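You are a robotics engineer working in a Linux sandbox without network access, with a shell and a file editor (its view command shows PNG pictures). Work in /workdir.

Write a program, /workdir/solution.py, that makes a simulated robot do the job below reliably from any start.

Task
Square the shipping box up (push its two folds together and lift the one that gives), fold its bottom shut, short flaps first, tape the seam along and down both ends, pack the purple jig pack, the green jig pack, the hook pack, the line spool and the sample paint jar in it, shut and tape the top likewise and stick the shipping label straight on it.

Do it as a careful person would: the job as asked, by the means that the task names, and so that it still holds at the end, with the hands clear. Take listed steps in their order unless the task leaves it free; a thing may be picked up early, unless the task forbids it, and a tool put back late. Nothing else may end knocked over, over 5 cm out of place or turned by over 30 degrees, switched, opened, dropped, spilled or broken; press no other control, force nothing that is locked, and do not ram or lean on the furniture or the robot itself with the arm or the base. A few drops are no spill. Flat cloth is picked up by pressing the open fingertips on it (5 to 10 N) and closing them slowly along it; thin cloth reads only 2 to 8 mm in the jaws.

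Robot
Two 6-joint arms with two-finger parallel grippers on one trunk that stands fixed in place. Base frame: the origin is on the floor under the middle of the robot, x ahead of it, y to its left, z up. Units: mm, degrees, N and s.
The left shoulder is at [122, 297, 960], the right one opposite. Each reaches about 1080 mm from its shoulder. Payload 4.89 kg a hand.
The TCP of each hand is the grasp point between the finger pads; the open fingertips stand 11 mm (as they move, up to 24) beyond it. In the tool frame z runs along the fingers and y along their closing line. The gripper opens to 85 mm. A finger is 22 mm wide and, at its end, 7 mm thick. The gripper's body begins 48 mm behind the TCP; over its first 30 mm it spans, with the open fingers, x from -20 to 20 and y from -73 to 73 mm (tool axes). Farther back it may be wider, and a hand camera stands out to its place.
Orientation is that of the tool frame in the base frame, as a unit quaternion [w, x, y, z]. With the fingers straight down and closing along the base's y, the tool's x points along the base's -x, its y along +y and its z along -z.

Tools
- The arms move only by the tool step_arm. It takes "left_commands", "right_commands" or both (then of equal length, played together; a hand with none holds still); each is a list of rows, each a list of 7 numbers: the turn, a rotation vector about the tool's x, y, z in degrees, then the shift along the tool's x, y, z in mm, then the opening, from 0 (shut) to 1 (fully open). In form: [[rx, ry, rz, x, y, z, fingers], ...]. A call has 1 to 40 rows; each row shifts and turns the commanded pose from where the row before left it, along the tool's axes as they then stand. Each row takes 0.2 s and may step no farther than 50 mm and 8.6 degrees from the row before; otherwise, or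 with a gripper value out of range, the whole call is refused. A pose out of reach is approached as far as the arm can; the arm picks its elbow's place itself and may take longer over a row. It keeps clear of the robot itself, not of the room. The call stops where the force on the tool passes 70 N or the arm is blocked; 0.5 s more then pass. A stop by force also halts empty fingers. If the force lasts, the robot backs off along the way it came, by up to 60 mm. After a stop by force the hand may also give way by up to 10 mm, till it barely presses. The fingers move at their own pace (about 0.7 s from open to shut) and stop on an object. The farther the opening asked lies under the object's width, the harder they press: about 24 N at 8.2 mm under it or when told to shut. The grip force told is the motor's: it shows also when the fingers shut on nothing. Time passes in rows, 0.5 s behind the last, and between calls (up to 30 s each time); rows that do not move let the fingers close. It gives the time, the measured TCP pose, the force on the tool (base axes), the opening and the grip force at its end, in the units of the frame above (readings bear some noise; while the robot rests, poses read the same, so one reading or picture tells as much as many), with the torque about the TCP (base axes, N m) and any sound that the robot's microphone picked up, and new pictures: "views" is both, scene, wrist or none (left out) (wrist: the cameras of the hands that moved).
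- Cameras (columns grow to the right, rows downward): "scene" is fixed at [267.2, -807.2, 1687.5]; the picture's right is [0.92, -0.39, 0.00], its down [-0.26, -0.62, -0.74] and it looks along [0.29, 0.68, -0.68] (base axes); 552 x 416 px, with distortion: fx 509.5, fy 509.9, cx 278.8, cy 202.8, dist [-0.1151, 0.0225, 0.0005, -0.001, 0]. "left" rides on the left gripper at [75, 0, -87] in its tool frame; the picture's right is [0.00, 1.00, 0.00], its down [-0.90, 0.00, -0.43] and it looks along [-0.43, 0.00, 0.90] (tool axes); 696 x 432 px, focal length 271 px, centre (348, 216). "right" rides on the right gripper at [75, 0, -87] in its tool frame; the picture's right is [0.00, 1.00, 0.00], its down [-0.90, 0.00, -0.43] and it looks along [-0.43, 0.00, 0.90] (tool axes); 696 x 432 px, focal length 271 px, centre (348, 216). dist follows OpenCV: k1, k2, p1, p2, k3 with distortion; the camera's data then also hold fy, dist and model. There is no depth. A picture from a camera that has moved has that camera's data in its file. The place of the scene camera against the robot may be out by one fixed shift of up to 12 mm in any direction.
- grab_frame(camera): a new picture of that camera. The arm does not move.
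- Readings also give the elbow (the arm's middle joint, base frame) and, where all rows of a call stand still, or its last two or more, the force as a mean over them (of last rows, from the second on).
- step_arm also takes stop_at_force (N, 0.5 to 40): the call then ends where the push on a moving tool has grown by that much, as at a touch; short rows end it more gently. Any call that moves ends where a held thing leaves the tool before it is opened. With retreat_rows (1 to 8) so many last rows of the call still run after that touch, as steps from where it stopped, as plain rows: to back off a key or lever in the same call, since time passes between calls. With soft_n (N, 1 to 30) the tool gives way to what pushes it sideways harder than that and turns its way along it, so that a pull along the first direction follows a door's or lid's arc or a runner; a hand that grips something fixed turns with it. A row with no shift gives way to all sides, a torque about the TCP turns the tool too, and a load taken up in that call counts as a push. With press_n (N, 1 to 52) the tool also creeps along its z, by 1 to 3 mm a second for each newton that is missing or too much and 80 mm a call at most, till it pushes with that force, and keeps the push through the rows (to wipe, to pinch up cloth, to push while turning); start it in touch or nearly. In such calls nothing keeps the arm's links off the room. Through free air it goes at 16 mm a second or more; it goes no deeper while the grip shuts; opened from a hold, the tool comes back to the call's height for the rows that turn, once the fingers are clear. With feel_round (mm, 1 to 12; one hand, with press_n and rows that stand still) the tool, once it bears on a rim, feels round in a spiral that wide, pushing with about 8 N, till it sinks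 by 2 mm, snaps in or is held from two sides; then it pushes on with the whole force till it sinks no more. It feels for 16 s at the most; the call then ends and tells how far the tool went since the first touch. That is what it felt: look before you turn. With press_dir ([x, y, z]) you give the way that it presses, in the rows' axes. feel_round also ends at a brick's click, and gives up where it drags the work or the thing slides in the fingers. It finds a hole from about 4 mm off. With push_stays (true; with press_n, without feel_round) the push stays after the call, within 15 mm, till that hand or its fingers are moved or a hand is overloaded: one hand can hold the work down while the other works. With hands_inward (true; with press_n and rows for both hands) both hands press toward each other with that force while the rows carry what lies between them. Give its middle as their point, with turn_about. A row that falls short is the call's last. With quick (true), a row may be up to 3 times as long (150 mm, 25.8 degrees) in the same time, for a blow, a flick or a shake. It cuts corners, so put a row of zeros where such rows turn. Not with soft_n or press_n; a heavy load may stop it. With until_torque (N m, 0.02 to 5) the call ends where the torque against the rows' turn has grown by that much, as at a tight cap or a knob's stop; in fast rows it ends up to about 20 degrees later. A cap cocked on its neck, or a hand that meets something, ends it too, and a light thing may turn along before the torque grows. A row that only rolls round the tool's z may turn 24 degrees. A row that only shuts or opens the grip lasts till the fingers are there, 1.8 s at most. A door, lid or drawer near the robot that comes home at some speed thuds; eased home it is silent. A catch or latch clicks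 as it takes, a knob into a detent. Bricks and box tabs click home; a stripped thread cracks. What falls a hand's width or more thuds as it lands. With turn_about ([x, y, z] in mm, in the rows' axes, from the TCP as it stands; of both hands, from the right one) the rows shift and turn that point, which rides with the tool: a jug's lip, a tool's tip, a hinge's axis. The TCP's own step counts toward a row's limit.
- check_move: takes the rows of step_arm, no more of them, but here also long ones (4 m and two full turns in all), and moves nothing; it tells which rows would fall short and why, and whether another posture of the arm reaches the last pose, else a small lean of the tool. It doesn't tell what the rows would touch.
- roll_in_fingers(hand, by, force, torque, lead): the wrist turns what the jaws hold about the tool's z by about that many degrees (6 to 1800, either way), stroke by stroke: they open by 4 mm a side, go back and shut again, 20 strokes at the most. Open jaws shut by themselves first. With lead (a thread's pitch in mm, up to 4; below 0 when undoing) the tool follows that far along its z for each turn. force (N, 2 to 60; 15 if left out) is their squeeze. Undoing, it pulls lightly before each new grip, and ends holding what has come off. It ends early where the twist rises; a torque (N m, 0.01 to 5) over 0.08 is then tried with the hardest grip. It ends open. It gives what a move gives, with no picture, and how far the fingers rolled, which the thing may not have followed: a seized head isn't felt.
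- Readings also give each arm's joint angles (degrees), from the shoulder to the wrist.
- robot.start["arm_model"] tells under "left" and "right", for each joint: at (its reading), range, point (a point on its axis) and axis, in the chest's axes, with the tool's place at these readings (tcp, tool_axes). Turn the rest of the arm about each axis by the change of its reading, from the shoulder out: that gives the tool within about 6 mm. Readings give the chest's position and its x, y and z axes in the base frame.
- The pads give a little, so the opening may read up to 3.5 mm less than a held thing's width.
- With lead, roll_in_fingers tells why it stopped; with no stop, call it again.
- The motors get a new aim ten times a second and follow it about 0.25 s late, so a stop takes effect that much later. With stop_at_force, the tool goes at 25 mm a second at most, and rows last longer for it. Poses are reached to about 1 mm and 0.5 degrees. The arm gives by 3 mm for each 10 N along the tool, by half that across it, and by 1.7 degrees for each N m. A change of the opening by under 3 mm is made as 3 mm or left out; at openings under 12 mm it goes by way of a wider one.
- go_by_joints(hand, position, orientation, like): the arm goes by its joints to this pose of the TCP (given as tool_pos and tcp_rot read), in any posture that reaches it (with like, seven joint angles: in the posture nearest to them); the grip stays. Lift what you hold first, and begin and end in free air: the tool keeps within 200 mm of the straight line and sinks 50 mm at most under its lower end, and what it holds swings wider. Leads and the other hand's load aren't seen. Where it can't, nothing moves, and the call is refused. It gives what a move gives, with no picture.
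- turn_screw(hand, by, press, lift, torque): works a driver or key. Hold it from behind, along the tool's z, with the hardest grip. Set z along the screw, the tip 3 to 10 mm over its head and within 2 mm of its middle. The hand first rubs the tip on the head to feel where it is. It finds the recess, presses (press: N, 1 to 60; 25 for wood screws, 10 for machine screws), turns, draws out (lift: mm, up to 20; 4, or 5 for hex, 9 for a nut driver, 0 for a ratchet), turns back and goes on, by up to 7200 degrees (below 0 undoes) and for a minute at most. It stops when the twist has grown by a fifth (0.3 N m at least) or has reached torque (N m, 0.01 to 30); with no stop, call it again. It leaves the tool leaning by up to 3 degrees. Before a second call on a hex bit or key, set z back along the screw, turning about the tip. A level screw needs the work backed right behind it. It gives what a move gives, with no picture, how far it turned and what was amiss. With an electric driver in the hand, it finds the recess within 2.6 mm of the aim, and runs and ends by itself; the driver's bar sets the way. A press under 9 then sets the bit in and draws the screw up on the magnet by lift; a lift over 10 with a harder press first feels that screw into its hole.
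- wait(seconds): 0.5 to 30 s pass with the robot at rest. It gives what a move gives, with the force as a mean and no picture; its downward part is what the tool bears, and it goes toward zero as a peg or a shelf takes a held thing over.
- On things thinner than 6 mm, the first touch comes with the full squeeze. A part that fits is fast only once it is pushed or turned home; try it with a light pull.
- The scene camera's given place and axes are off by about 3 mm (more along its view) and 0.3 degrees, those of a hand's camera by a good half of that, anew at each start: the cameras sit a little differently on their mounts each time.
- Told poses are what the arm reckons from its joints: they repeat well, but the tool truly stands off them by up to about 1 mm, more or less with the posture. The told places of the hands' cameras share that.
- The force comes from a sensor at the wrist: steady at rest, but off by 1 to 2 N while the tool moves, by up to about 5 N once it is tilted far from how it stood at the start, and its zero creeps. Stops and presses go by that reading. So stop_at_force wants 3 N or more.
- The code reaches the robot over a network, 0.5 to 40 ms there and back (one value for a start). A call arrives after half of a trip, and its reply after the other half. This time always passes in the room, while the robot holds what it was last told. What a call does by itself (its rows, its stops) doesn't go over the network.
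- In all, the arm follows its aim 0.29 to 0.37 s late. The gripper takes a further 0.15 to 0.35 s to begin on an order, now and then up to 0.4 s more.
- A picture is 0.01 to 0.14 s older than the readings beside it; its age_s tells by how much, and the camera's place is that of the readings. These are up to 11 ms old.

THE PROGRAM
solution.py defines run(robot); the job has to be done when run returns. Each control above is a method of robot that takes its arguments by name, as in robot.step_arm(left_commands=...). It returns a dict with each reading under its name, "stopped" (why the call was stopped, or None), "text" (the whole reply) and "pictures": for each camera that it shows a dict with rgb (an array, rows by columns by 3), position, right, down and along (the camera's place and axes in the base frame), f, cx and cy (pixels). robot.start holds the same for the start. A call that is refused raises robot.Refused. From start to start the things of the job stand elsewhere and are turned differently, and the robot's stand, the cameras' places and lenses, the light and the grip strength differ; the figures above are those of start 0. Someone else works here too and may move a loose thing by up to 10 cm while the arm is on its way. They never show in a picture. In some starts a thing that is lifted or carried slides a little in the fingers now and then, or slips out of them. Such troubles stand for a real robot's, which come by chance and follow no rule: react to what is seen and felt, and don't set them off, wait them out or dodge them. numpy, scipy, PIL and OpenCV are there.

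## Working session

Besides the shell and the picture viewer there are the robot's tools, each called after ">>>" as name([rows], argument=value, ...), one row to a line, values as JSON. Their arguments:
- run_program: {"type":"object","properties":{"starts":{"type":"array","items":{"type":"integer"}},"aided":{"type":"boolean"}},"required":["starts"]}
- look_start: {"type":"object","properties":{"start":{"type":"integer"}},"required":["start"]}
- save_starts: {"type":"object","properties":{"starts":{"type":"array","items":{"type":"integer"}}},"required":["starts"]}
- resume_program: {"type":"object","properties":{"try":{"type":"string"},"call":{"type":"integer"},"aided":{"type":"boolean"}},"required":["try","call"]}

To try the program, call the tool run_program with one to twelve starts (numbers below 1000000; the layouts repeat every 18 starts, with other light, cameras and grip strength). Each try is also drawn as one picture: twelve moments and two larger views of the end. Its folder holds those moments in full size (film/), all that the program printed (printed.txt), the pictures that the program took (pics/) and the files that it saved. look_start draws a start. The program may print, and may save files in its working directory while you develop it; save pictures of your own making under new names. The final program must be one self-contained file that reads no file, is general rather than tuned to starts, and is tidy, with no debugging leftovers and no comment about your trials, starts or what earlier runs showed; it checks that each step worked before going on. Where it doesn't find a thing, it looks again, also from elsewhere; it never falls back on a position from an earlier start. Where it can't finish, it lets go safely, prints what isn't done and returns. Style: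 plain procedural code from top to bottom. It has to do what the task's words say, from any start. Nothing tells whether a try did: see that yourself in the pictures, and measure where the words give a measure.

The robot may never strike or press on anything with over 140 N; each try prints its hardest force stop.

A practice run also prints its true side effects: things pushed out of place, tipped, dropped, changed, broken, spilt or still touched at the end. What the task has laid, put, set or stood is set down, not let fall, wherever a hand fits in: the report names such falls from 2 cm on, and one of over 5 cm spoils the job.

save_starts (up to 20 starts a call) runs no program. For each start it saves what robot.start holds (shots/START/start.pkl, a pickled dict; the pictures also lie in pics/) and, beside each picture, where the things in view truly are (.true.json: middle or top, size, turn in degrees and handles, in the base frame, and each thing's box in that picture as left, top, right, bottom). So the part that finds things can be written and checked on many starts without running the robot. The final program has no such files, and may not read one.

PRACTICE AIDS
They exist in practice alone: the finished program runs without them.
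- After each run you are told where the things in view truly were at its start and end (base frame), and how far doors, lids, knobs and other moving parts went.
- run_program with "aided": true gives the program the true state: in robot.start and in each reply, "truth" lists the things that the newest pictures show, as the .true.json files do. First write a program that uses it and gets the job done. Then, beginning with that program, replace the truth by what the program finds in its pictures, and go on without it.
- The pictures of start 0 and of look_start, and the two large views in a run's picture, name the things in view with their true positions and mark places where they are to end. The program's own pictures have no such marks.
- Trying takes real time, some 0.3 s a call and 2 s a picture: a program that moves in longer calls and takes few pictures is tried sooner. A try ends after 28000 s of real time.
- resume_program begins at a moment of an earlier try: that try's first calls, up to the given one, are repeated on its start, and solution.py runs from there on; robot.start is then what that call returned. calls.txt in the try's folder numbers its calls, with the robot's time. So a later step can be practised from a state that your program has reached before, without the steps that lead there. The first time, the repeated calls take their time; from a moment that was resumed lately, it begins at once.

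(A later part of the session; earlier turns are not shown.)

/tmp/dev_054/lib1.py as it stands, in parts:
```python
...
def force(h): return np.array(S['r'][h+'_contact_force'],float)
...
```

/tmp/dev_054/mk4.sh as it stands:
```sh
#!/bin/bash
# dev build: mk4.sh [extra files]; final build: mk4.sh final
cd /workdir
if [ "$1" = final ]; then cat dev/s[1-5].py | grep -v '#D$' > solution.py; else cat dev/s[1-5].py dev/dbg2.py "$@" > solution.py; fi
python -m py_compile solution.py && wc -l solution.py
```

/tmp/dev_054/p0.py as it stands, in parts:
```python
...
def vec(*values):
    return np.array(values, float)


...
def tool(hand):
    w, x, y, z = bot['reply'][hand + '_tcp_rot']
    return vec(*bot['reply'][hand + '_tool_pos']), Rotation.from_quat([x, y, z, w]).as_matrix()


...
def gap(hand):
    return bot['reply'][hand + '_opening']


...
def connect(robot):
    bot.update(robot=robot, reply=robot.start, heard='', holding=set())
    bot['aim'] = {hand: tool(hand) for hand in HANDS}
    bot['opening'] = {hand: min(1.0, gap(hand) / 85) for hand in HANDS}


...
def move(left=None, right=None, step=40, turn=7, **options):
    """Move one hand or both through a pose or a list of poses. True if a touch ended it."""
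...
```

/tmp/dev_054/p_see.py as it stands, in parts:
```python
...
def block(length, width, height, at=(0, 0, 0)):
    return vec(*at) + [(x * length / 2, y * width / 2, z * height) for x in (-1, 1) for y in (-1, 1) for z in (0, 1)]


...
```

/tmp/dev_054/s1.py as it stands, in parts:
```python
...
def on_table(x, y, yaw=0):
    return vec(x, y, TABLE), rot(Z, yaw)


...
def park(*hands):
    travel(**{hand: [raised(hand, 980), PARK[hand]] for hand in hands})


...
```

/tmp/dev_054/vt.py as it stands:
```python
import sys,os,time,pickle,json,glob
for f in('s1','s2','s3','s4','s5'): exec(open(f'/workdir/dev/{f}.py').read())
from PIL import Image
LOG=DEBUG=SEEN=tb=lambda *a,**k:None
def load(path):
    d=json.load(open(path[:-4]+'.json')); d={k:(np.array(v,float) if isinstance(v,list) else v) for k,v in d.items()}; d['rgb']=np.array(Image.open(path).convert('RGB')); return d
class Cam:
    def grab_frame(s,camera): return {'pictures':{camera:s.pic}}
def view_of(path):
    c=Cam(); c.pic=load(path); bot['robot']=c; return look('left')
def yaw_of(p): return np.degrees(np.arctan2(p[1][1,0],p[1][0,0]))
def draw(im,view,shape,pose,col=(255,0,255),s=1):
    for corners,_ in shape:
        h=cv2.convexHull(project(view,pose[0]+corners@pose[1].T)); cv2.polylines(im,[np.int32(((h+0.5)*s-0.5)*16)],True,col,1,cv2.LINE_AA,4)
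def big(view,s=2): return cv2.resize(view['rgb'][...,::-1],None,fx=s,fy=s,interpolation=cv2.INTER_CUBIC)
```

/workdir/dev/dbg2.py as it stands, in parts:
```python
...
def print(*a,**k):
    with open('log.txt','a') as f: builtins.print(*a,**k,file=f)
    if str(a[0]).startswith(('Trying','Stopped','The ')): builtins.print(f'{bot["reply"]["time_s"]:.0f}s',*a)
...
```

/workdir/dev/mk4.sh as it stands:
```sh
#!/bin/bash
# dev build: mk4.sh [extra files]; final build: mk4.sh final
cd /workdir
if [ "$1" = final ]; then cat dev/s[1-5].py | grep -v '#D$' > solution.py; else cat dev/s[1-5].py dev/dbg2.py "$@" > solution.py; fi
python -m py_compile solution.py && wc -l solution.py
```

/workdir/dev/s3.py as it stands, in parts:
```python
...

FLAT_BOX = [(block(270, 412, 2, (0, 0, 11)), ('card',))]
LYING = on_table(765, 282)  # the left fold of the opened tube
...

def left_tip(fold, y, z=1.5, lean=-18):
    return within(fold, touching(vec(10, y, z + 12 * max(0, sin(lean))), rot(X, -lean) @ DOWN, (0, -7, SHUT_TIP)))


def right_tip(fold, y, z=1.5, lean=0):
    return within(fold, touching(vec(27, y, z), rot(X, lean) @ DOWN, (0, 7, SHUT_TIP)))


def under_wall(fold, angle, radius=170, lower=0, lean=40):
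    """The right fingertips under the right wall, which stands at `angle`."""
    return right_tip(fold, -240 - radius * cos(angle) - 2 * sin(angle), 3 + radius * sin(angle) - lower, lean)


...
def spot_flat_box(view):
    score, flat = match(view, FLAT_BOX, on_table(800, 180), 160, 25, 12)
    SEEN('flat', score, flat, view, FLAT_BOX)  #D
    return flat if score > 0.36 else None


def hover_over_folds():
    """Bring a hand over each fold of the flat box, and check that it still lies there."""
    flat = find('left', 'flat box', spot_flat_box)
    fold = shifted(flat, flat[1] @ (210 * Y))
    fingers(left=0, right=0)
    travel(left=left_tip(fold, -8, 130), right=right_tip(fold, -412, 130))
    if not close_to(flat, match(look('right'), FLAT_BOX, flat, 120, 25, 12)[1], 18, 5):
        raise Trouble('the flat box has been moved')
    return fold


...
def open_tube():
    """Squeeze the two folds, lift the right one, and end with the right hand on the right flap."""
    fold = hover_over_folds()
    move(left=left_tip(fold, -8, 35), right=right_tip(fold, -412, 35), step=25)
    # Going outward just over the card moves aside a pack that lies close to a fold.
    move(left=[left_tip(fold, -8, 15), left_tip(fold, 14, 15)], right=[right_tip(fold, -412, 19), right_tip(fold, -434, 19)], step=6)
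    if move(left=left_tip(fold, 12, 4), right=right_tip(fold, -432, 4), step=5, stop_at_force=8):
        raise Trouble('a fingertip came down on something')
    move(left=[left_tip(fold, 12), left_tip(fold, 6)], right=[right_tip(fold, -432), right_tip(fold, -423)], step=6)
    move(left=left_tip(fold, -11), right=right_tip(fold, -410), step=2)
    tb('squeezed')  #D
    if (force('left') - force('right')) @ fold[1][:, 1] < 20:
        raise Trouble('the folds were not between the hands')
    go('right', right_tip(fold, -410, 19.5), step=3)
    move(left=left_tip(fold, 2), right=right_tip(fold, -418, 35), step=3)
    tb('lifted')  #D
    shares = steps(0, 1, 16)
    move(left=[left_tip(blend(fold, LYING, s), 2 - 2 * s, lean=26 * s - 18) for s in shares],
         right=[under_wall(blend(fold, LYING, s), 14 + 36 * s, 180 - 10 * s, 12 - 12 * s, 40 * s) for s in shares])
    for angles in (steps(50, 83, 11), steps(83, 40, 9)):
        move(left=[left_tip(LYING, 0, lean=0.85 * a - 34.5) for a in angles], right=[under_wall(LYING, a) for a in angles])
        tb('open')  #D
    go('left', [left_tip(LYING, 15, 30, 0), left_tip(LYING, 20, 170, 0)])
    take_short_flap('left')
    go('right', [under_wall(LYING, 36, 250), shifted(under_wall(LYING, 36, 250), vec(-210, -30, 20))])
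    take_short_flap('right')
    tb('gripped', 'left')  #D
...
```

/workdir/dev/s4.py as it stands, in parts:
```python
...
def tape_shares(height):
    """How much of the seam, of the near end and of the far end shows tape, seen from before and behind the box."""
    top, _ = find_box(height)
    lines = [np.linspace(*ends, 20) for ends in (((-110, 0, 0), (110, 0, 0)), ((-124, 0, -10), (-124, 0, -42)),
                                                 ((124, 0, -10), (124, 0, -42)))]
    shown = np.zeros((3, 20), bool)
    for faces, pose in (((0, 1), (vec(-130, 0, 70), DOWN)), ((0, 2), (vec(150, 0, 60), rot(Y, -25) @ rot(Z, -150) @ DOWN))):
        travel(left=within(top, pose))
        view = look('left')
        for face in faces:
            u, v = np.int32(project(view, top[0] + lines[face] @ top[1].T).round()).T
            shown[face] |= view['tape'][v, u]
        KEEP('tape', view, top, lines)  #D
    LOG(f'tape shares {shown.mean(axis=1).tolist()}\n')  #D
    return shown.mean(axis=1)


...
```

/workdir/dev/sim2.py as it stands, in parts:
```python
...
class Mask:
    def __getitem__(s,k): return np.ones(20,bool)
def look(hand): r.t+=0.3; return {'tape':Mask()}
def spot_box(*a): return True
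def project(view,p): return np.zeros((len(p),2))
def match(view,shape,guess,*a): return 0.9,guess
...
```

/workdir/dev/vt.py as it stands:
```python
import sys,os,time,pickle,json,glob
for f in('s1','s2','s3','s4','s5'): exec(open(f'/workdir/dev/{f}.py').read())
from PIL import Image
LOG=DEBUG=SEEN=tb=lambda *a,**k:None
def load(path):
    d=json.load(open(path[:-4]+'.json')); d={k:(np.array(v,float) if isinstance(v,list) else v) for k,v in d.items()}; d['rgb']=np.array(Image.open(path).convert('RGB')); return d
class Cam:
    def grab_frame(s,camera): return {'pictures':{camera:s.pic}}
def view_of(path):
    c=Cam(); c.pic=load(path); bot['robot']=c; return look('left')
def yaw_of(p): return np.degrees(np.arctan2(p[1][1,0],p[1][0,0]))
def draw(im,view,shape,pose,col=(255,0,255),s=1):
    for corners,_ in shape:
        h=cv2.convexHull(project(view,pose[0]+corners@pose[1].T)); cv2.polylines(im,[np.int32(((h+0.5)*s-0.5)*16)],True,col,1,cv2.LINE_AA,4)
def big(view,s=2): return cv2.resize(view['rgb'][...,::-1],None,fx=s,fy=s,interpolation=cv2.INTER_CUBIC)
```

View /tmp/m.png

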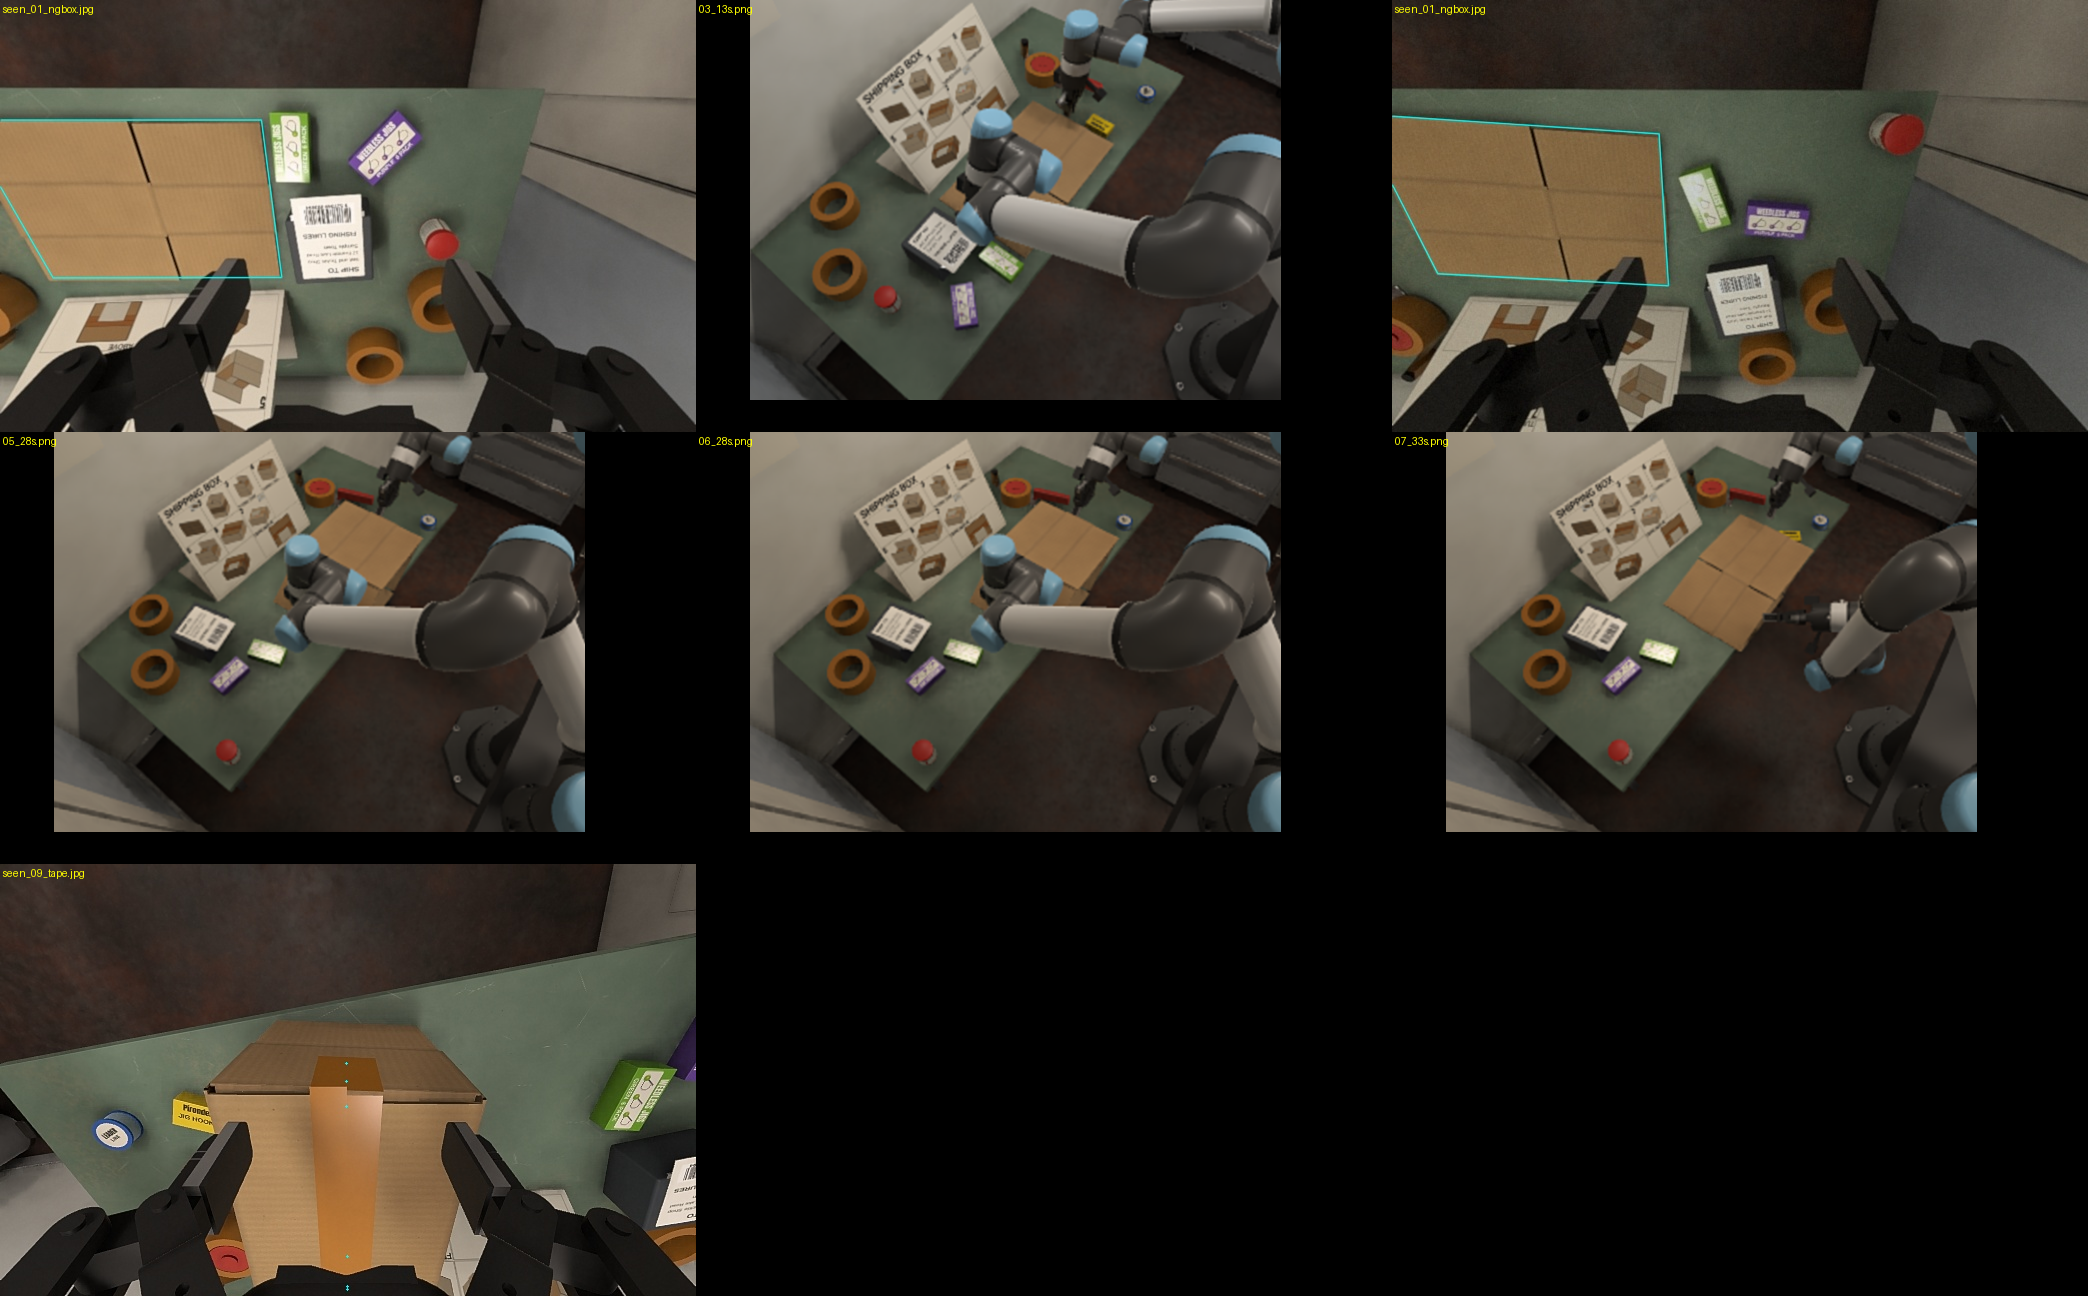

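```bash
cd /workdir; cat > /tmp/a.py <<'E'
exec(open('/workdir/dev/vt.py').read())
P=(('053_start0',(774,290,0)),('055_start4',(824,240,0)),('055_start9',(774,340,0)),('055_start11',(824,240,0)),('055_start14',(834,238,-4)))
V={n:view_of(f'runs/{n}/pics/003_left.png') for n,_ in P}
ims=[]
for n,p in P[1:5:3]:
    im=big(V[n],3); pose=on_table(*p); draw(im,V[n],[(block(272,420,0,(0,-90,10)),0)],pose,(255,0,255),3); ims.append(im[300:900,:900])
cv2.imwrite('/tmp/m.png',np.hstack(ims))
for L,W,zl,zr in((270,412,12,12),(270,416,10,13),(270,420,10,13),(270,424,10,13),(272,418,8,14)):
  b=block(L,W,0); b[:,2]=np.where(b[:,1]>0,zl,zr); o=''
  for n,p in P:
    s,f=match(V[n],[(b,('card',))],on_table(800,180),160,25,12); e=f[0]+f[1]@vec(0,90,0)-(*p[:2],0)
    o+=f' | {s:.2f} {e[0]:.0f},{e[1]:.0f},{yaw_of(f)-p[2]:.1f}'
  print(L,W,o)
E
python /tmp/a.py
```

```text
Traceback (most recent call last):
  File "/tmp/a.py", line 3, in <module>
    V={n:view_of(f'runs/{n}/pics/003_left.png') for n,_ in P}
         ~~~~~~~^^^^^^^^^^^^^^^^^^^^^^^^^^^^^^^
  File "<string>", line 10, in view_of
  File "<string>", line 6, in load
FileNotFoundError: [Errno 2] No such file or directory: 'runs/055_start9/pics/003_left.json'
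```

View /tmp/m.png

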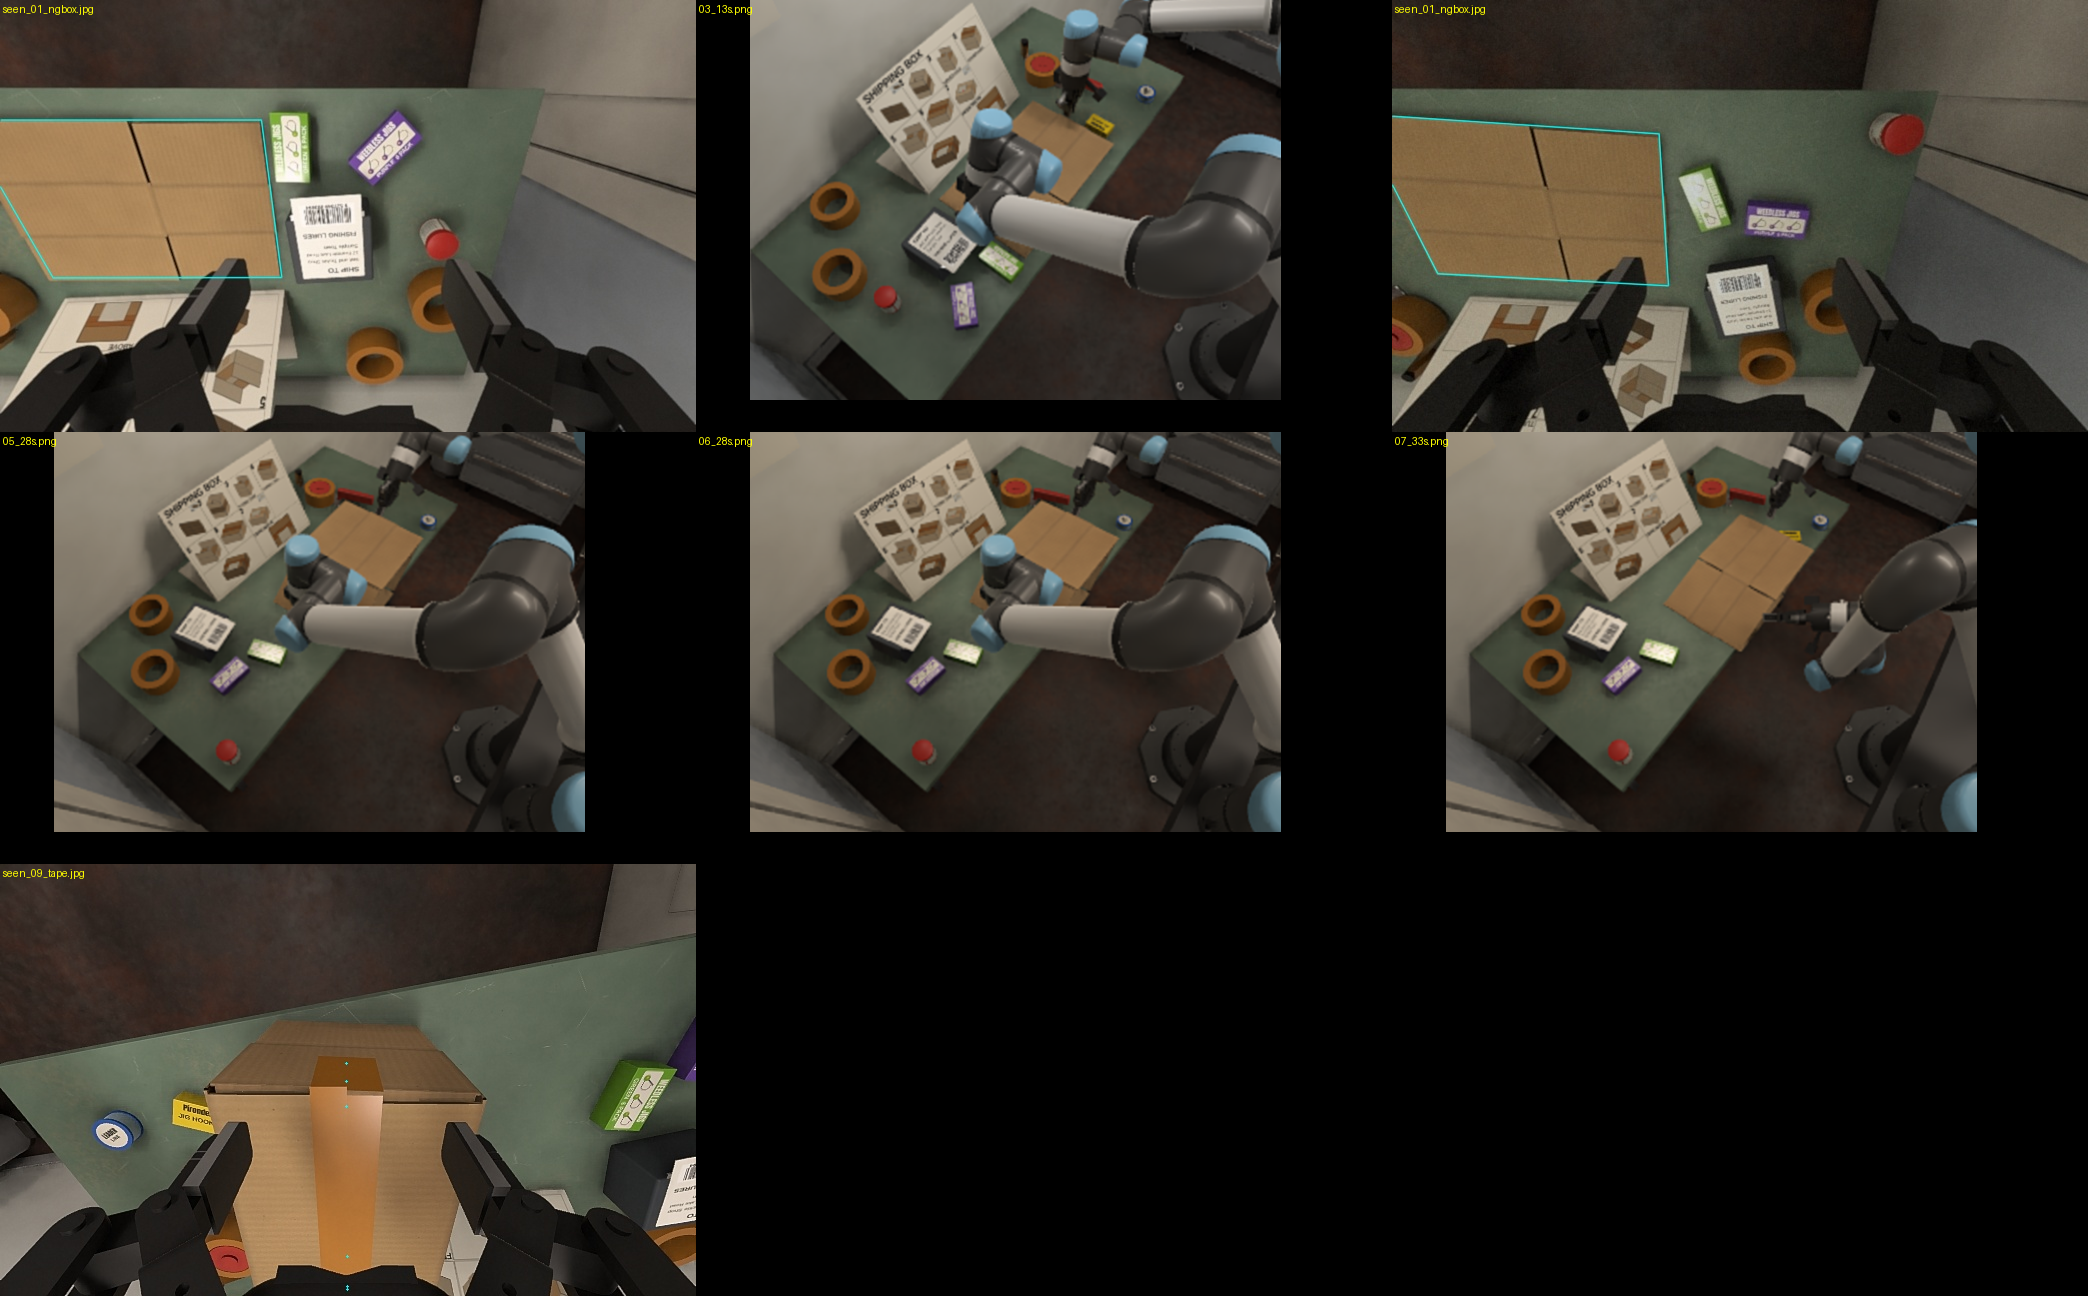

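```bash
cd /workdir; sed -i "s|view_of(f'runs/{n}/pics/003_left.png')|view_of(sorted(glob.glob(f'runs/{n}/pics/*_left.png'))[1])|" /tmp/a.py; python /tmp/a.py
```

```text
270 412  | 0.56 -3,-0,-0.3 | 0.47 -3,5,-0.1 | 0.51 -3,-6,-0.4 | 0.48 -1,8,0.4 | 0.53 -3,3,0.4
270 416  | 0.67 -4,-1,-0.1 | 0.47 -3,2,-0.2 | 0.56 -3,-1,-0.4 | 0.55 -1,3,0.3 | 0.63 -2,1,0.3
270 420  | 0.62 -4,-1,0.0 | 0.52 -3,-1,-0.2 | 0.64 -3,-1,-0.4 | 0.58 -1,3,0.4 | 0.59 -2,1,0.4
270 424  | 0.55 -4,-5,-0.1 | 0.53 -3,-1,-0.2 | 0.60 -3,-1,-0.4 | 0.53 -1,4,0.4 | 0.52 -2,-2,0.3
272 418  | 0.64 -3,-0,-0.2 | 0.56 -2,-0,-0.2 | 0.67 -2,-0,-0.3 | 0.63 -0,3,0.3 | 0.63 -1,1,0.2
```

```bash
cd /workdir; python - <<'E'
s=open('dev/s3.py').read()
s=s.replace("block(270, 412, 2, (0, 0, 11))","block(272, 418, 0, (0, 0, 11))").replace("score > 0.36","score > 0.3")
s=s.replace("z=1.5, lean=-18","z=1.5, lean=-24").replace("lean=26 * s - 18","lean=32 * s - 24")
s=s.replace("radius=170, lower=0, lean=40","radius=155, lower=0, lean=55")
s=s.replace("14 + 36 * s, 180 - 10 * s, 12 - 12 * s, 40 * s)","14 + 36 * s, 180 - 20 * s, 12 - 12 * s, 48 * s)")
s=s.replace("left_tip(fold, 14, 15)","left_tip(fold, 12, 15)").replace("left_tip(fold, 12, 4)","left_tip(fold, 10, 4)").replace("left=[left_tip(fold, 12), left_tip(fold, 6)]","left=[left_tip(fold, 10), left_tip(fold, 6)]")
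s=s.replace("match(look('right'), FLAT_BOX","match(look('left'), FLAT_BOX").replace("[1], 18, 5)","[1], 20, 6)")
s=s.replace("@ fold[1][:, 1] < 20","@ fold[1][:, 1] < 6")
open('dev/s3.py','w').write(s)
s=open('dev/s4.py').read()
s=s.replace("""            u, v = np.int32(project(view, top[0] + lines[face] @ top[1].T).round()).T
            shown[face] |= view['tape'][v, u]
""","""            pixels = project(view, top[0] + lines[face] @ top[1].T)
            shown[face] |= cv2.remap(np.uint8(view['tape']), pixels[None], None, cv2.INTER_NEAREST)[0] > 0
""")
open('dev/s4.py','w').write(s)
s=open('dev/sim2.py').read()
s=s.replace("[:, 1] < 20","[:, 1] < 6").replace("{'tape':Mask()}","{'tape':np.ones((5,5),bool)}").replace("return np.zeros((len(p),2))","return np.zeros((len(p),2),np.float32)")
open('dev/sim2.py','w').write(s)
E
python dev/sim2.py 3 4 9 | grep -A2 "^0:"; dev/mk4.sh
```

```text
0:open_tube:go('right', [under_wall(LYING, 36, 250), shifted(u
      obr {3: 6, 4: 6, 9: 6}
0:stand_tube_up:move(**{hand: shifted(aim(hand), 75 * Z) for hand 
      DL {3: 1, 4: 1, 9: 1}
2:roll_tape:go('right', roller(-end - 45, 4 - tail, 55), step=
--
0:open_tube:move(left=[left_tip(fold, -8, 15), left_tip(fold, 
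      goodsl {9: -7}
0:open_tube:if move(left=left_tip(fold, 10, 4), right=right_ti
      goodsl {9: -7}
0:open_tube:move(left=[left_tip(fold, 10), left_tip(fold, 6)],
      goodsl {9: -5}
0:open_tube:move(left=left_tip(fold, -11), right=right_tip(fol
      goodsl {9: 0}
0:open_tube:move(left=left_tip(fold, 2), right=right_tip(fold,
      goodsl {9: 2}
1180 solution.py
```

>>> run_program(starts=[4,14], aided=true)

```text
start 4: the program ran to its end; ended at 119 s after 62 calls; force stops 0; side effects: none; picture: runs/056_start4/film.png
truly, at the start (base frame, mm): shipping box middle [824.0, 240.0, 742.0], turned -90.0 degrees; jig pack middle [725.0, 532.0, 754.0], turned 137.0 degrees; shipping box inside top [784.0, 240.0, 833.0], turned -90.0 degrees; jig pack middle [724.0, 402.0, 754.0], turned 179.0 degrees; hook pack middle [753.0, -90.0, 752.0], turned -1.0 degrees; line spool middle [705.0, -285.0, 752.0], turned -70.0 degrees; sample paint jar middle [864.0, 625.0, 767.0], turned 83.0 degrees; shipping label middle [840.0, 456.0, 815.0], turned -86.0 degrees; shipping box back bottom flap middle [733.0, 60.0, 752.0], turned to 0.0 degrees (shut 90.0, open 0.0); shipping box right bottom flap middle [737.0, 30.0, 745.0], turned to -0.0 degrees (shut 90.0, open 0.0); shipping box left bottom flap middle [737.0, 270.0, 749.0], turned to 0.0 degrees (shut 90.0, open 0.0)
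truly, at the end (base frame, mm): shipping box middle [768.0, 186.0, 742.0], turned -88.0 degrees; jig pack middle [725.0, 532.0, 754.0], turned 137.0 degrees; shipping box inside top [728.0, 184.0, 833.0], turned -88.0 degrees; jig pack middle [724.0, 403.0, 754.0], turned -180.0 degrees; hook pack middle [740.0, -139.0, 752.0], turned 1.0 degrees; line spool middle [705.0, -285.0, 752.0], turned -70.0 degrees; sample paint jar middle [864.0, 625.0, 767.0], turned 83.0 degrees; shipping label middle [840.0, 456.0, 815.0], turned -86.0 degrees; shipping box left bottom flap middle [679.0, 213.0, 749.0], turned to 0.1 degrees (shut 90.0, open 0.0); shipping box front bottom flap middle [676.0, 183.0, 742.0], turned to 0.0 degrees (shut 90.0, open 0.0); shipping box left wall middle [767.0, 216.0, 749.0], turned to 2.0 degrees (shut 90.0, open 0.0); shipping box right wall middle [773.0, -25.0, 745.0], turned to 2.0 degrees (shut 90.0, open 0.0); shipping box right top flap middle [861.0, -22.0, 745.0], turned to 0.0 degrees (shut 90.0, open 0.0); shipping box back wall middle [772.0, 6.0, 752.0], turned to 178.0 degrees (shut 90.0, open 0.0); shipping box back bottom flap middle [681.0, 3.0, 752.0], turned to 0.4 degrees (shut 90.0, open 0.0); shipping box right bottom flap middle [686.0, -27.0, 745.0], turned to -0.1 degrees (shut 90.0, open 0.0)
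truly, parts that move: shipping box back bottom flap turns from 90 (shut) to 0 (open) degrees: 0 at the start, 0 to 0.4 on the way, 0.4 at the end; shipping box right bottom flap turns from 90 (shut) to 0 (open) degrees: -0 at the start, -0.1 to -0 on the way, -0.1 at the end; shipping box left bottom flap turns from 90 (shut) to 0 (open) degrees: 0 at the start, 0 to 0.1 on the way, 0.1 at the end; shipping box left wall turns from 90 (shut) to 0 (open) degrees: 2 at the start, 2 to 2 on the way, 2 at the end; shipping box front bottom flap turns from 90 (shut) to 0 (open) degrees: 0 at the start, 0 to 0 on the way, 0 at the end; shipping box left top flap turns from 90 (shut) to 0 (open) degrees: 0 at the start, 0 to 0.1 on the way, 0.1 at the end; shipping box front top flap turns from 90 (shut) to 0 (open) degrees: 0 at the start, 0 to 0.1 on the way, 0.1 at the end; shipping box back wall turns from 90 (shut) to 0 (open) degrees: 178 at the start, 178 to 178 on the way, 178 at the end
37s Trying again, as the left hand missed the short flap.
77s Trying again, as the left hand missed the short flap.
116s Stopped, as the left hand missed the short flap. Not done: squaring the box, shutting the bottom, taping the bottom, turning the box over, packing, shutting the top, taping the top, labelling.

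start 14: the program ran to its end; ended at 118 s after 62 calls; force stops 0; side effects: none; picture: runs/056_start14/film.png
truly, at the start (base frame, mm): shipping box middle [834.0, 238.0, 742.0], turned -94.0 degrees; jig pack middle [835.0, 537.0, 754.0], turned 85.0 degrees; shipping box inside top [794.0, 241.0, 833.0], turned -94.0 degrees; jig pack middle [800.0, 428.0, 754.0], turned 18.0 degrees; hook pack middle [734.0, -152.0, 752.0], turned -145.0 degrees; line spool middle [686.0, -281.0, 752.0], turned -53.0 degrees; sample paint jar middle [698.0, 687.0, 767.0], turned 52.0 degrees; shipping label middle [954.0, 488.0, 815.0], turned -79.0 degrees; shipping box back bottom flap middle [731.0, 64.0, 752.0], turned to 0.0 degrees (shut 90.0, open 0.0); shipping box right bottom flap middle [733.0, 34.0, 745.0], turned to -0.0 degrees (shut 90.0, open 0.0); shipping box back wall middle [822.0, 58.0, 752.0], turned to 178.0 degrees (shut 90.0, open 0.0); shipping box left bottom flap middle [749.0, 274.0, 749.0], turned to 0.0 degrees (shut 90.0, open 0.0); shipping box front bottom flap middle [743.0, 244.0, 742.0], turned to 0.0 degrees (shut 90.0, open 0.0)
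truly, at the end (base frame, mm): shipping box middle [766.0, 184.0, 742.0], turned -89.0 degrees; jig pack middle [835.0, 537.0, 754.0], turned 85.0 degrees; shipping box inside top [727.0, 183.0, 833.0], turned -89.0 degrees; jig pack middle [800.0, 428.0, 754.0], turned 18.0 degrees; hook pack middle [734.0, -155.0, 752.0], turned -147.0 degrees; line spool middle [686.0, -281.0, 752.0], turned -53.0 degrees; sample paint jar middle [698.0, 687.0, 767.0], turned 52.0 degrees; shipping label middle [954.0, 488.0, 815.0], turned -79.0 degrees; shipping box left bottom flap middle [678.0, 212.0, 749.0], turned to 0.1 degrees (shut 90.0, open 0.0); shipping box front bottom flap middle [675.0, 182.0, 742.0], turned to 0.0 degrees (shut 90.0, open 0.0); shipping box left wall middle [766.0, 214.0, 749.0], turned to 2.0 degrees (shut 90.0, open 0.0); shipping box right wall middle [771.0, -26.0, 745.0], turned to 2.0 degrees (shut 90.0, open 0.0); shipping box right top flap middle [858.0, -24.0, 745.0], turned to -0.0 degrees (shut 90.0, open 0.0); shipping box back wall middle [770.0, 4.0, 752.0], turned to 178.0 degrees (shut 90.0, open 0.0); shipping box back bottom flap middle [679.0, 2.0, 752.0], turned to 0.4 degrees (shut 90.0, open 0.0); shipping box right bottom flap middle [683.0, -28.0, 745.0], turned to -0.1 degrees (shut 90.0, open 0.0)
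truly, parts that move: shipping box back bottom flap turns from 90 (shut) to 0 (open) degrees: 0 at the start, 0 to 0.4 on the way, 0.4 at the end; shipping box right bottom flap turns from 90 (shut) to 0 (open) degrees: -0 at the start, -0.1 to -0 on the way, -0.1 at the end; shipping box back wall turns from 90 (shut) to 0 (open) degrees: 178 at the start, 178 to 178 on the way, 178 at the end; shipping box left bottom flap turns from 90 (shut) to 0 (open) degrees: 0 at the start, 0 to 0.1 on the way, 0.1 at the end; shipping box front bottom flap turns from 90 (shut) to 0 (open) degrees: 0 at the start, 0 to 0.1 on the way, 0 at the end; shipping box left wall turns from 90 (shut) to 0 (open) degrees: 2 at the start, 2 to 2 on the way, 2 at the end; shipping box left top flap turns from 90 (shut) to 0 (open) degrees: 0 at the start, 0 to 0.1 on the way, 0.1 at the end; shipping box back top flap turns from 90 (shut) to 0 (open) degrees: 0 at the start, 0 to 0.4 on the way, 0.4 at the end
37s Trying again, as the left hand missed the short flap.
76s Trying again, as the left hand missed the short flap.
115s Stopped, as the left hand missed the short flap. Not done: squaring the box, shutting the bottom, taping the bottom, turning the box over, packing, shutting the top, taping the top, labelling.
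```

```bash
cd /workdir; for s in 4 14; do grep -v "^open\|^Try" runs/056_start$s/log.txt | cut -c1-100; done; grep -h "^squeezed\|^lifted" runs/055_start11/log.txt; grep -n -i "squeez\|lift" dev/e[3-9].py | head -20
```

```text
== 0 t=0.0 
[ipping box 0.48 [821. 241.] -0 err [-3.  1.] -0.1]
squeezed t=16 l[1,6,6]o0 r[2,-8,-1]o0 
lifted t=20 l[-1,-3,7]o0 r[1,0,-1]o0 
[ipping box 0.46 [769. 189.] 4 err [-3.  4.] 1.1]
squeezed t=56 l[0,6,7]o0 r[1,-10,-1]o0 
lifted t=59 l[1,-2,5]o0 r[1,0,0]o0 
[ipping box 0.48 [764. 188.] 1 err [-4.  3.] -0.4]
squeezed t=95 l[-1,5,4]o0 r[1,-7,1]o0 
lifted t=99 l[1,-2,5]o0 r[0,0,-1]o0 
Stopped, as the left hand missed the short flap. Not done: squaring the box, shutting the bottom, ta
stopped t=116 l[0,0,2]o0 r[0,-3,0]o0 fw[768, 186, 742] th:2 in[728, 184, 833]y-88
== 0 t=0.0 
[ipping box 0.61 [832. 238.] -4 err [-2.  0.] 0.3]
squeezed t=16 l[-1,5,9]o0 r[0,-8,0]o0 
lifted t=19 l[-1,-2,8]o0 r[0,0,0]o0 
[ipping box 0.51 [764. 186.] 1 err [-3.  3.] 0.2]
squeezed t=55 l[-2,6,10]o0 r[-2,-10,3]o0 
lifted t=58 l[0,-3,8]o0 r[0,1,-1]o0 
[ipping box 0.51 [764. 187.] 1 err [-3.  3.] -0.5]
squeezed t=94 l[-2,6,8]o0 r[0,-9,2]o0 
lifted t=98 l[0,-4,8]o0 r[0,1,-1]o0 
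Stopped, as the left hand missed the short flap. Not done: squaring the box, shutting the bottom, ta
stopped t=115 l[-1,0,-2]o0 r[1,1,0]o0 th:2 in[727, 183, 833]y-89
squeezed t=16 l[-2,27,5]o0 r[2,-28,3]o0 
lifted t=20 l[-1,2,5]o0 r[0,-5,0]o0 
dev/e3.py:9:    shift('right',[0,0,40],step=10); show('lift','r'); truth(['right'],'gun')
dev/e6.py:13:    shift('right',[0,0,18],step=3); show('lift')
dev/e7.py:19:    shift('right',[0,0,60],step=10); show('lift','r'); truth(['right'],'gun')
```

```bash
cd /workdir; cat > dev/x1.py <<'E'
def run(robot):
    connect(robot); park('right')
    fold=hover_over_folds()
    def tip(h,s): p,R=tool(h); return (fold[1].T@(p+R@vec(0,s*7,24)-fold[0])).round(1).tolist()
    for lean,z in((-24,1.5),(-18,1.5),(-12,1.5),(-24,0)):
        move(left=left_tip(fold,10,35,lean),right=right_tip(fold,-434,35),step=25)
        move(left=left_tip(fold,10,z,lean),right=right_tip(fold,-432),step=6)
        print('lean',lean,z)
        for l,r in((10,-432),(4,-423),(0,-419),(-4,-416),(-8,-413),(-11,-410)):
            move(left=left_tip(fold,l,z,lean),right=right_tip(fold,r),step=2)
            print(l,tip('left',-1)[1:],force('left').round(),r,tip('right',1)[1:],force('right').round(),gap('left'))
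        cv2.imwrite(f'sq{lean}_{z}.jpg',look('left')['rgb'][...,::-1])
        move(left=[left_tip(fold,10,z,lean),left_tip(fold,10,35,lean)],right=[right_tip(fold,-432),right_tip(fold,-434,35)],step=6)
E
dev/mk4.sh dev/x1.py
```

```text
1193 solution.py
```

>>> run_program(starts=[14], aided=true)

```text
start 14: the program ran to its end; ended at 56 s after 45 calls; force stops 0; side effects: none; picture: runs/057_start14/film.png
truly, at the start (base frame, mm): shipping box middle [834.0, 238.0, 742.0], turned -94.0 degrees; jig pack middle [835.0, 537.0, 754.0], turned 85.0 degrees; shipping box inside top [794.0, 241.0, 833.0], turned -94.0 degrees; jig pack middle [800.0, 428.0, 754.0], turned 18.0 degrees; hook pack middle [734.0, -152.0, 752.0], turned -145.0 degrees; line spool middle [686.0, -281.0, 752.0], turned -53.0 degrees; sample paint jar middle [698.0, 687.0, 767.0], turned 52.0 degrees; shipping label middle [954.0, 488.0, 815.0], turned -79.0 degrees; shipping box back bottom flap middle [731.0, 64.0, 752.0], turned to 0.0 degrees (shut 90.0, open 0.0); shipping box right bottom flap middle [733.0, 34.0, 745.0], turned to -0.0 degrees (shut 90.0, open 0.0); shipping box back wall middle [822.0, 58.0, 752.0], turned to 178.0 degrees (shut 90.0, open 0.0); shipping box left bottom flap middle [749.0, 274.0, 749.0], turned to 0.0 degrees (shut 90.0, open 0.0); shipping box front bottom flap middle [743.0, 244.0, 742.0], turned to 0.0 degrees (shut 90.0, open 0.0)
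truly, at the end (base frame, mm): shipping box middle [836.0, 266.0, 742.0], turned -93.0 degrees; jig pack middle [835.0, 537.0, 754.0], turned 85.0 degrees; jig pack middle [800.0, 428.0, 754.0], turned 18.0 degrees; hook pack middle [734.0, -152.0, 752.0], turned -145.0 degrees; line spool middle [686.0, -281.0, 752.0], turned -53.0 degrees; sample paint jar middle [698.0, 687.0, 767.0], turned 52.0 degrees; shipping label middle [954.0, 488.0, 815.0], turned -79.0 degrees; shipping box left wall middle [837.0, 296.0, 749.0], turned to 2.0 degrees (shut 90.0, open 0.0); shipping box left top flap middle [925.0, 291.0, 749.0], turned to 0.0 degrees (shut 90.0, open 0.0); shipping box left bottom flap middle [750.0, 301.0, 749.0], turned to 0.0 degrees (shut 90.0, open 0.0); shipping box right wall middle [824.0, 56.0, 745.0], turned to 2.0 degrees (shut 90.0, open 0.0); shipping box front bottom flap middle [745.0, 271.0, 742.0], turned to 0.0 degrees (shut 90.0, open 0.0); shipping box right top flap middle [911.0, 51.0, 745.0], turned to -0.0 degrees (shut 90.0, open 0.0); shipping box back wall middle [826.0, 86.0, 752.0], turned to 178.0 degrees (shut 90.0, open 0.0); label feeder middle [971.0, 491.0, 777.0], turned -79.0 degrees; shipping box right bottom flap middle [737.0, 61.0, 745.0], turned to -0.0 degrees (shut 90.0, open 0.0)
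truly, parts that move: shipping box back bottom flap turns from 90 (shut) to 0 (open) degrees: 0 at the start, 0 to 0 on the way, 0 at the end; shipping box right bottom flap turns from 90 (shut) to 0 (open) degrees: -0 at the start, -0 to -0 on the way, -0 at the end; shipping box back wall turns from 90 (shut) to 0 (open) degrees: 178 at the start, 178 to 178 on the way, 178 at the end; shipping box left bottom flap turns from 90 (shut) to 0 (open) degrees: 0 at the start, 0 to 0 on the way, 0 at the end; shipping box front bottom flap turns from 90 (shut) to 0 (open) degrees: 0 at the start, 0 to 0 on the way, 0 at the end; shipping box left wall turns from 90 (shut) to 0 (open) degrees: 2 at the start, 2 to 2 on the way, 2 at the end; shipping box left top flap turns from 90 (shut) to 0 (open) degrees: 0 at the start, 0 to 0 on the way, 0 at the end; shipping box back top flap turns from 90 (shut) to 0 (open) degrees: 0 at the start, 0 to 0 on the way, 0 at the end
```

```bash
cd /workdir; cat runs/057*/log.txt
```

```text
[ipping box 0.62 [833. 238.] -4 err [-1. -0.] 0.2]
lean -24 1.5
10 [9.8, 1.9] [ 0.  1. -0.] -432 [-432.9, 1.0] [-0. -0.  0.] 0.0
4 [4.5, 2.3] [0. 4. 1.] -423 [-425.2, 0.8] [-1. -3.  0.] 0.0
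0 [4.0, 2.9] [-0. 12.  3.] -419 [-425.3, 0.9] [ -2. -11.   1.] 0.0
-4 [0.1, 3.8] [-2. 11.  6.] -416 [-422.6, 1.0] [ -1. -12.   1.] 0.0
-8 [-0.4, 3.9] [-1. 20.  6.] -413 [-422.5, 1.0] [ -1. -18.   1.] 0.0
-11 [-9.2, 6.7] [-1.  6. 10.] -410 [-415.9, 1.6] [-0. -9. -1.] 0.0
lean -18 1.5
10 [9.8, 5.9] [-2.  1.  9.] -432 [-433.0, 1.0] [-1.  1. -1.] 0.0
4 [4.8, 6.2] [-1.  3.  8.] -423 [-423.8, 1.1] [-0.  1. -0.] 0.0
0 [2.0, 6.1] [-0.  5.  9.] -419 [-419.9, 0.9] [-1. -0. -1.] 0.0
-4 [-3.1, 5.8] [0. 4. 9.] -416 [-417.2, 1.3] [-0. -0. -0.] 0.0
-8 [-6.2, 5.9] [ 0.  6. 10.] -413 [-414.0, 1.4] [-1. -1.  0.] 0.0
-11 [-8.6, 6.2] [-0.  7. 10.] -410 [-414.0, 1.5] [-1. -7. -1.] 0.0
lean -12 1.5
10 [9.8, 6.5] [-3.  1. 10.] -432 [-433.5, 1.2] [-0.  0.  0.] 0.0
4 [5.9, 6.4] [-0.  5. 11.] -423 [-424.1, 1.0] [ 1.  0. -0.] 0.0
0 [1.4, 6.3] [-0.  5. 11.] -419 [-420.6, 1.3] [-1.  1. -1.] 0.0
-4 [-3.5, 6.6] [-0.  4.  9.] -416 [-417.2, 1.5] [-0.  0. -1.] 0.0
-8 [-6.8, 6.5] [-0.  5.  9.] -413 [-414.0, 1.4] [-0.  0. -0.] 0.0
-11 [-9.3, 6.6] [ 2.  7. 10.] -410 [-414.1, 1.2] [-1. -7. -0.] 0.0
lean -24 0
10 [9.7, 5.8] [-1.  2. 10.] -432 [-433.4, 1.3] [-1.  0.  0.] 0.0
4 [4.5, 5.7] [ 0.  6. 11.] -423 [-424.4, 0.8] [-1.  0. -1.] 0.0
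0 [0.4, 5.9] [ 0.  5. 11.] -419 [-420.3, 0.8] [-0. -0.  0.] 0.0
-4 [-2.5, 5.7] [-0.  6. 11.] -416 [-417.5, 1.3] [-1. -0.  0.] 0.0
-8 [-6.9, 5.4] [-1.  5. 10.] -413 [-414.0, 1.5] [-0. -0. -0.] 0.0
-11 [-8.8, 5.8] [-0.  8. 10.] -410 [-414.0, 1.3] [-1. -6. -0.] 0.0
```

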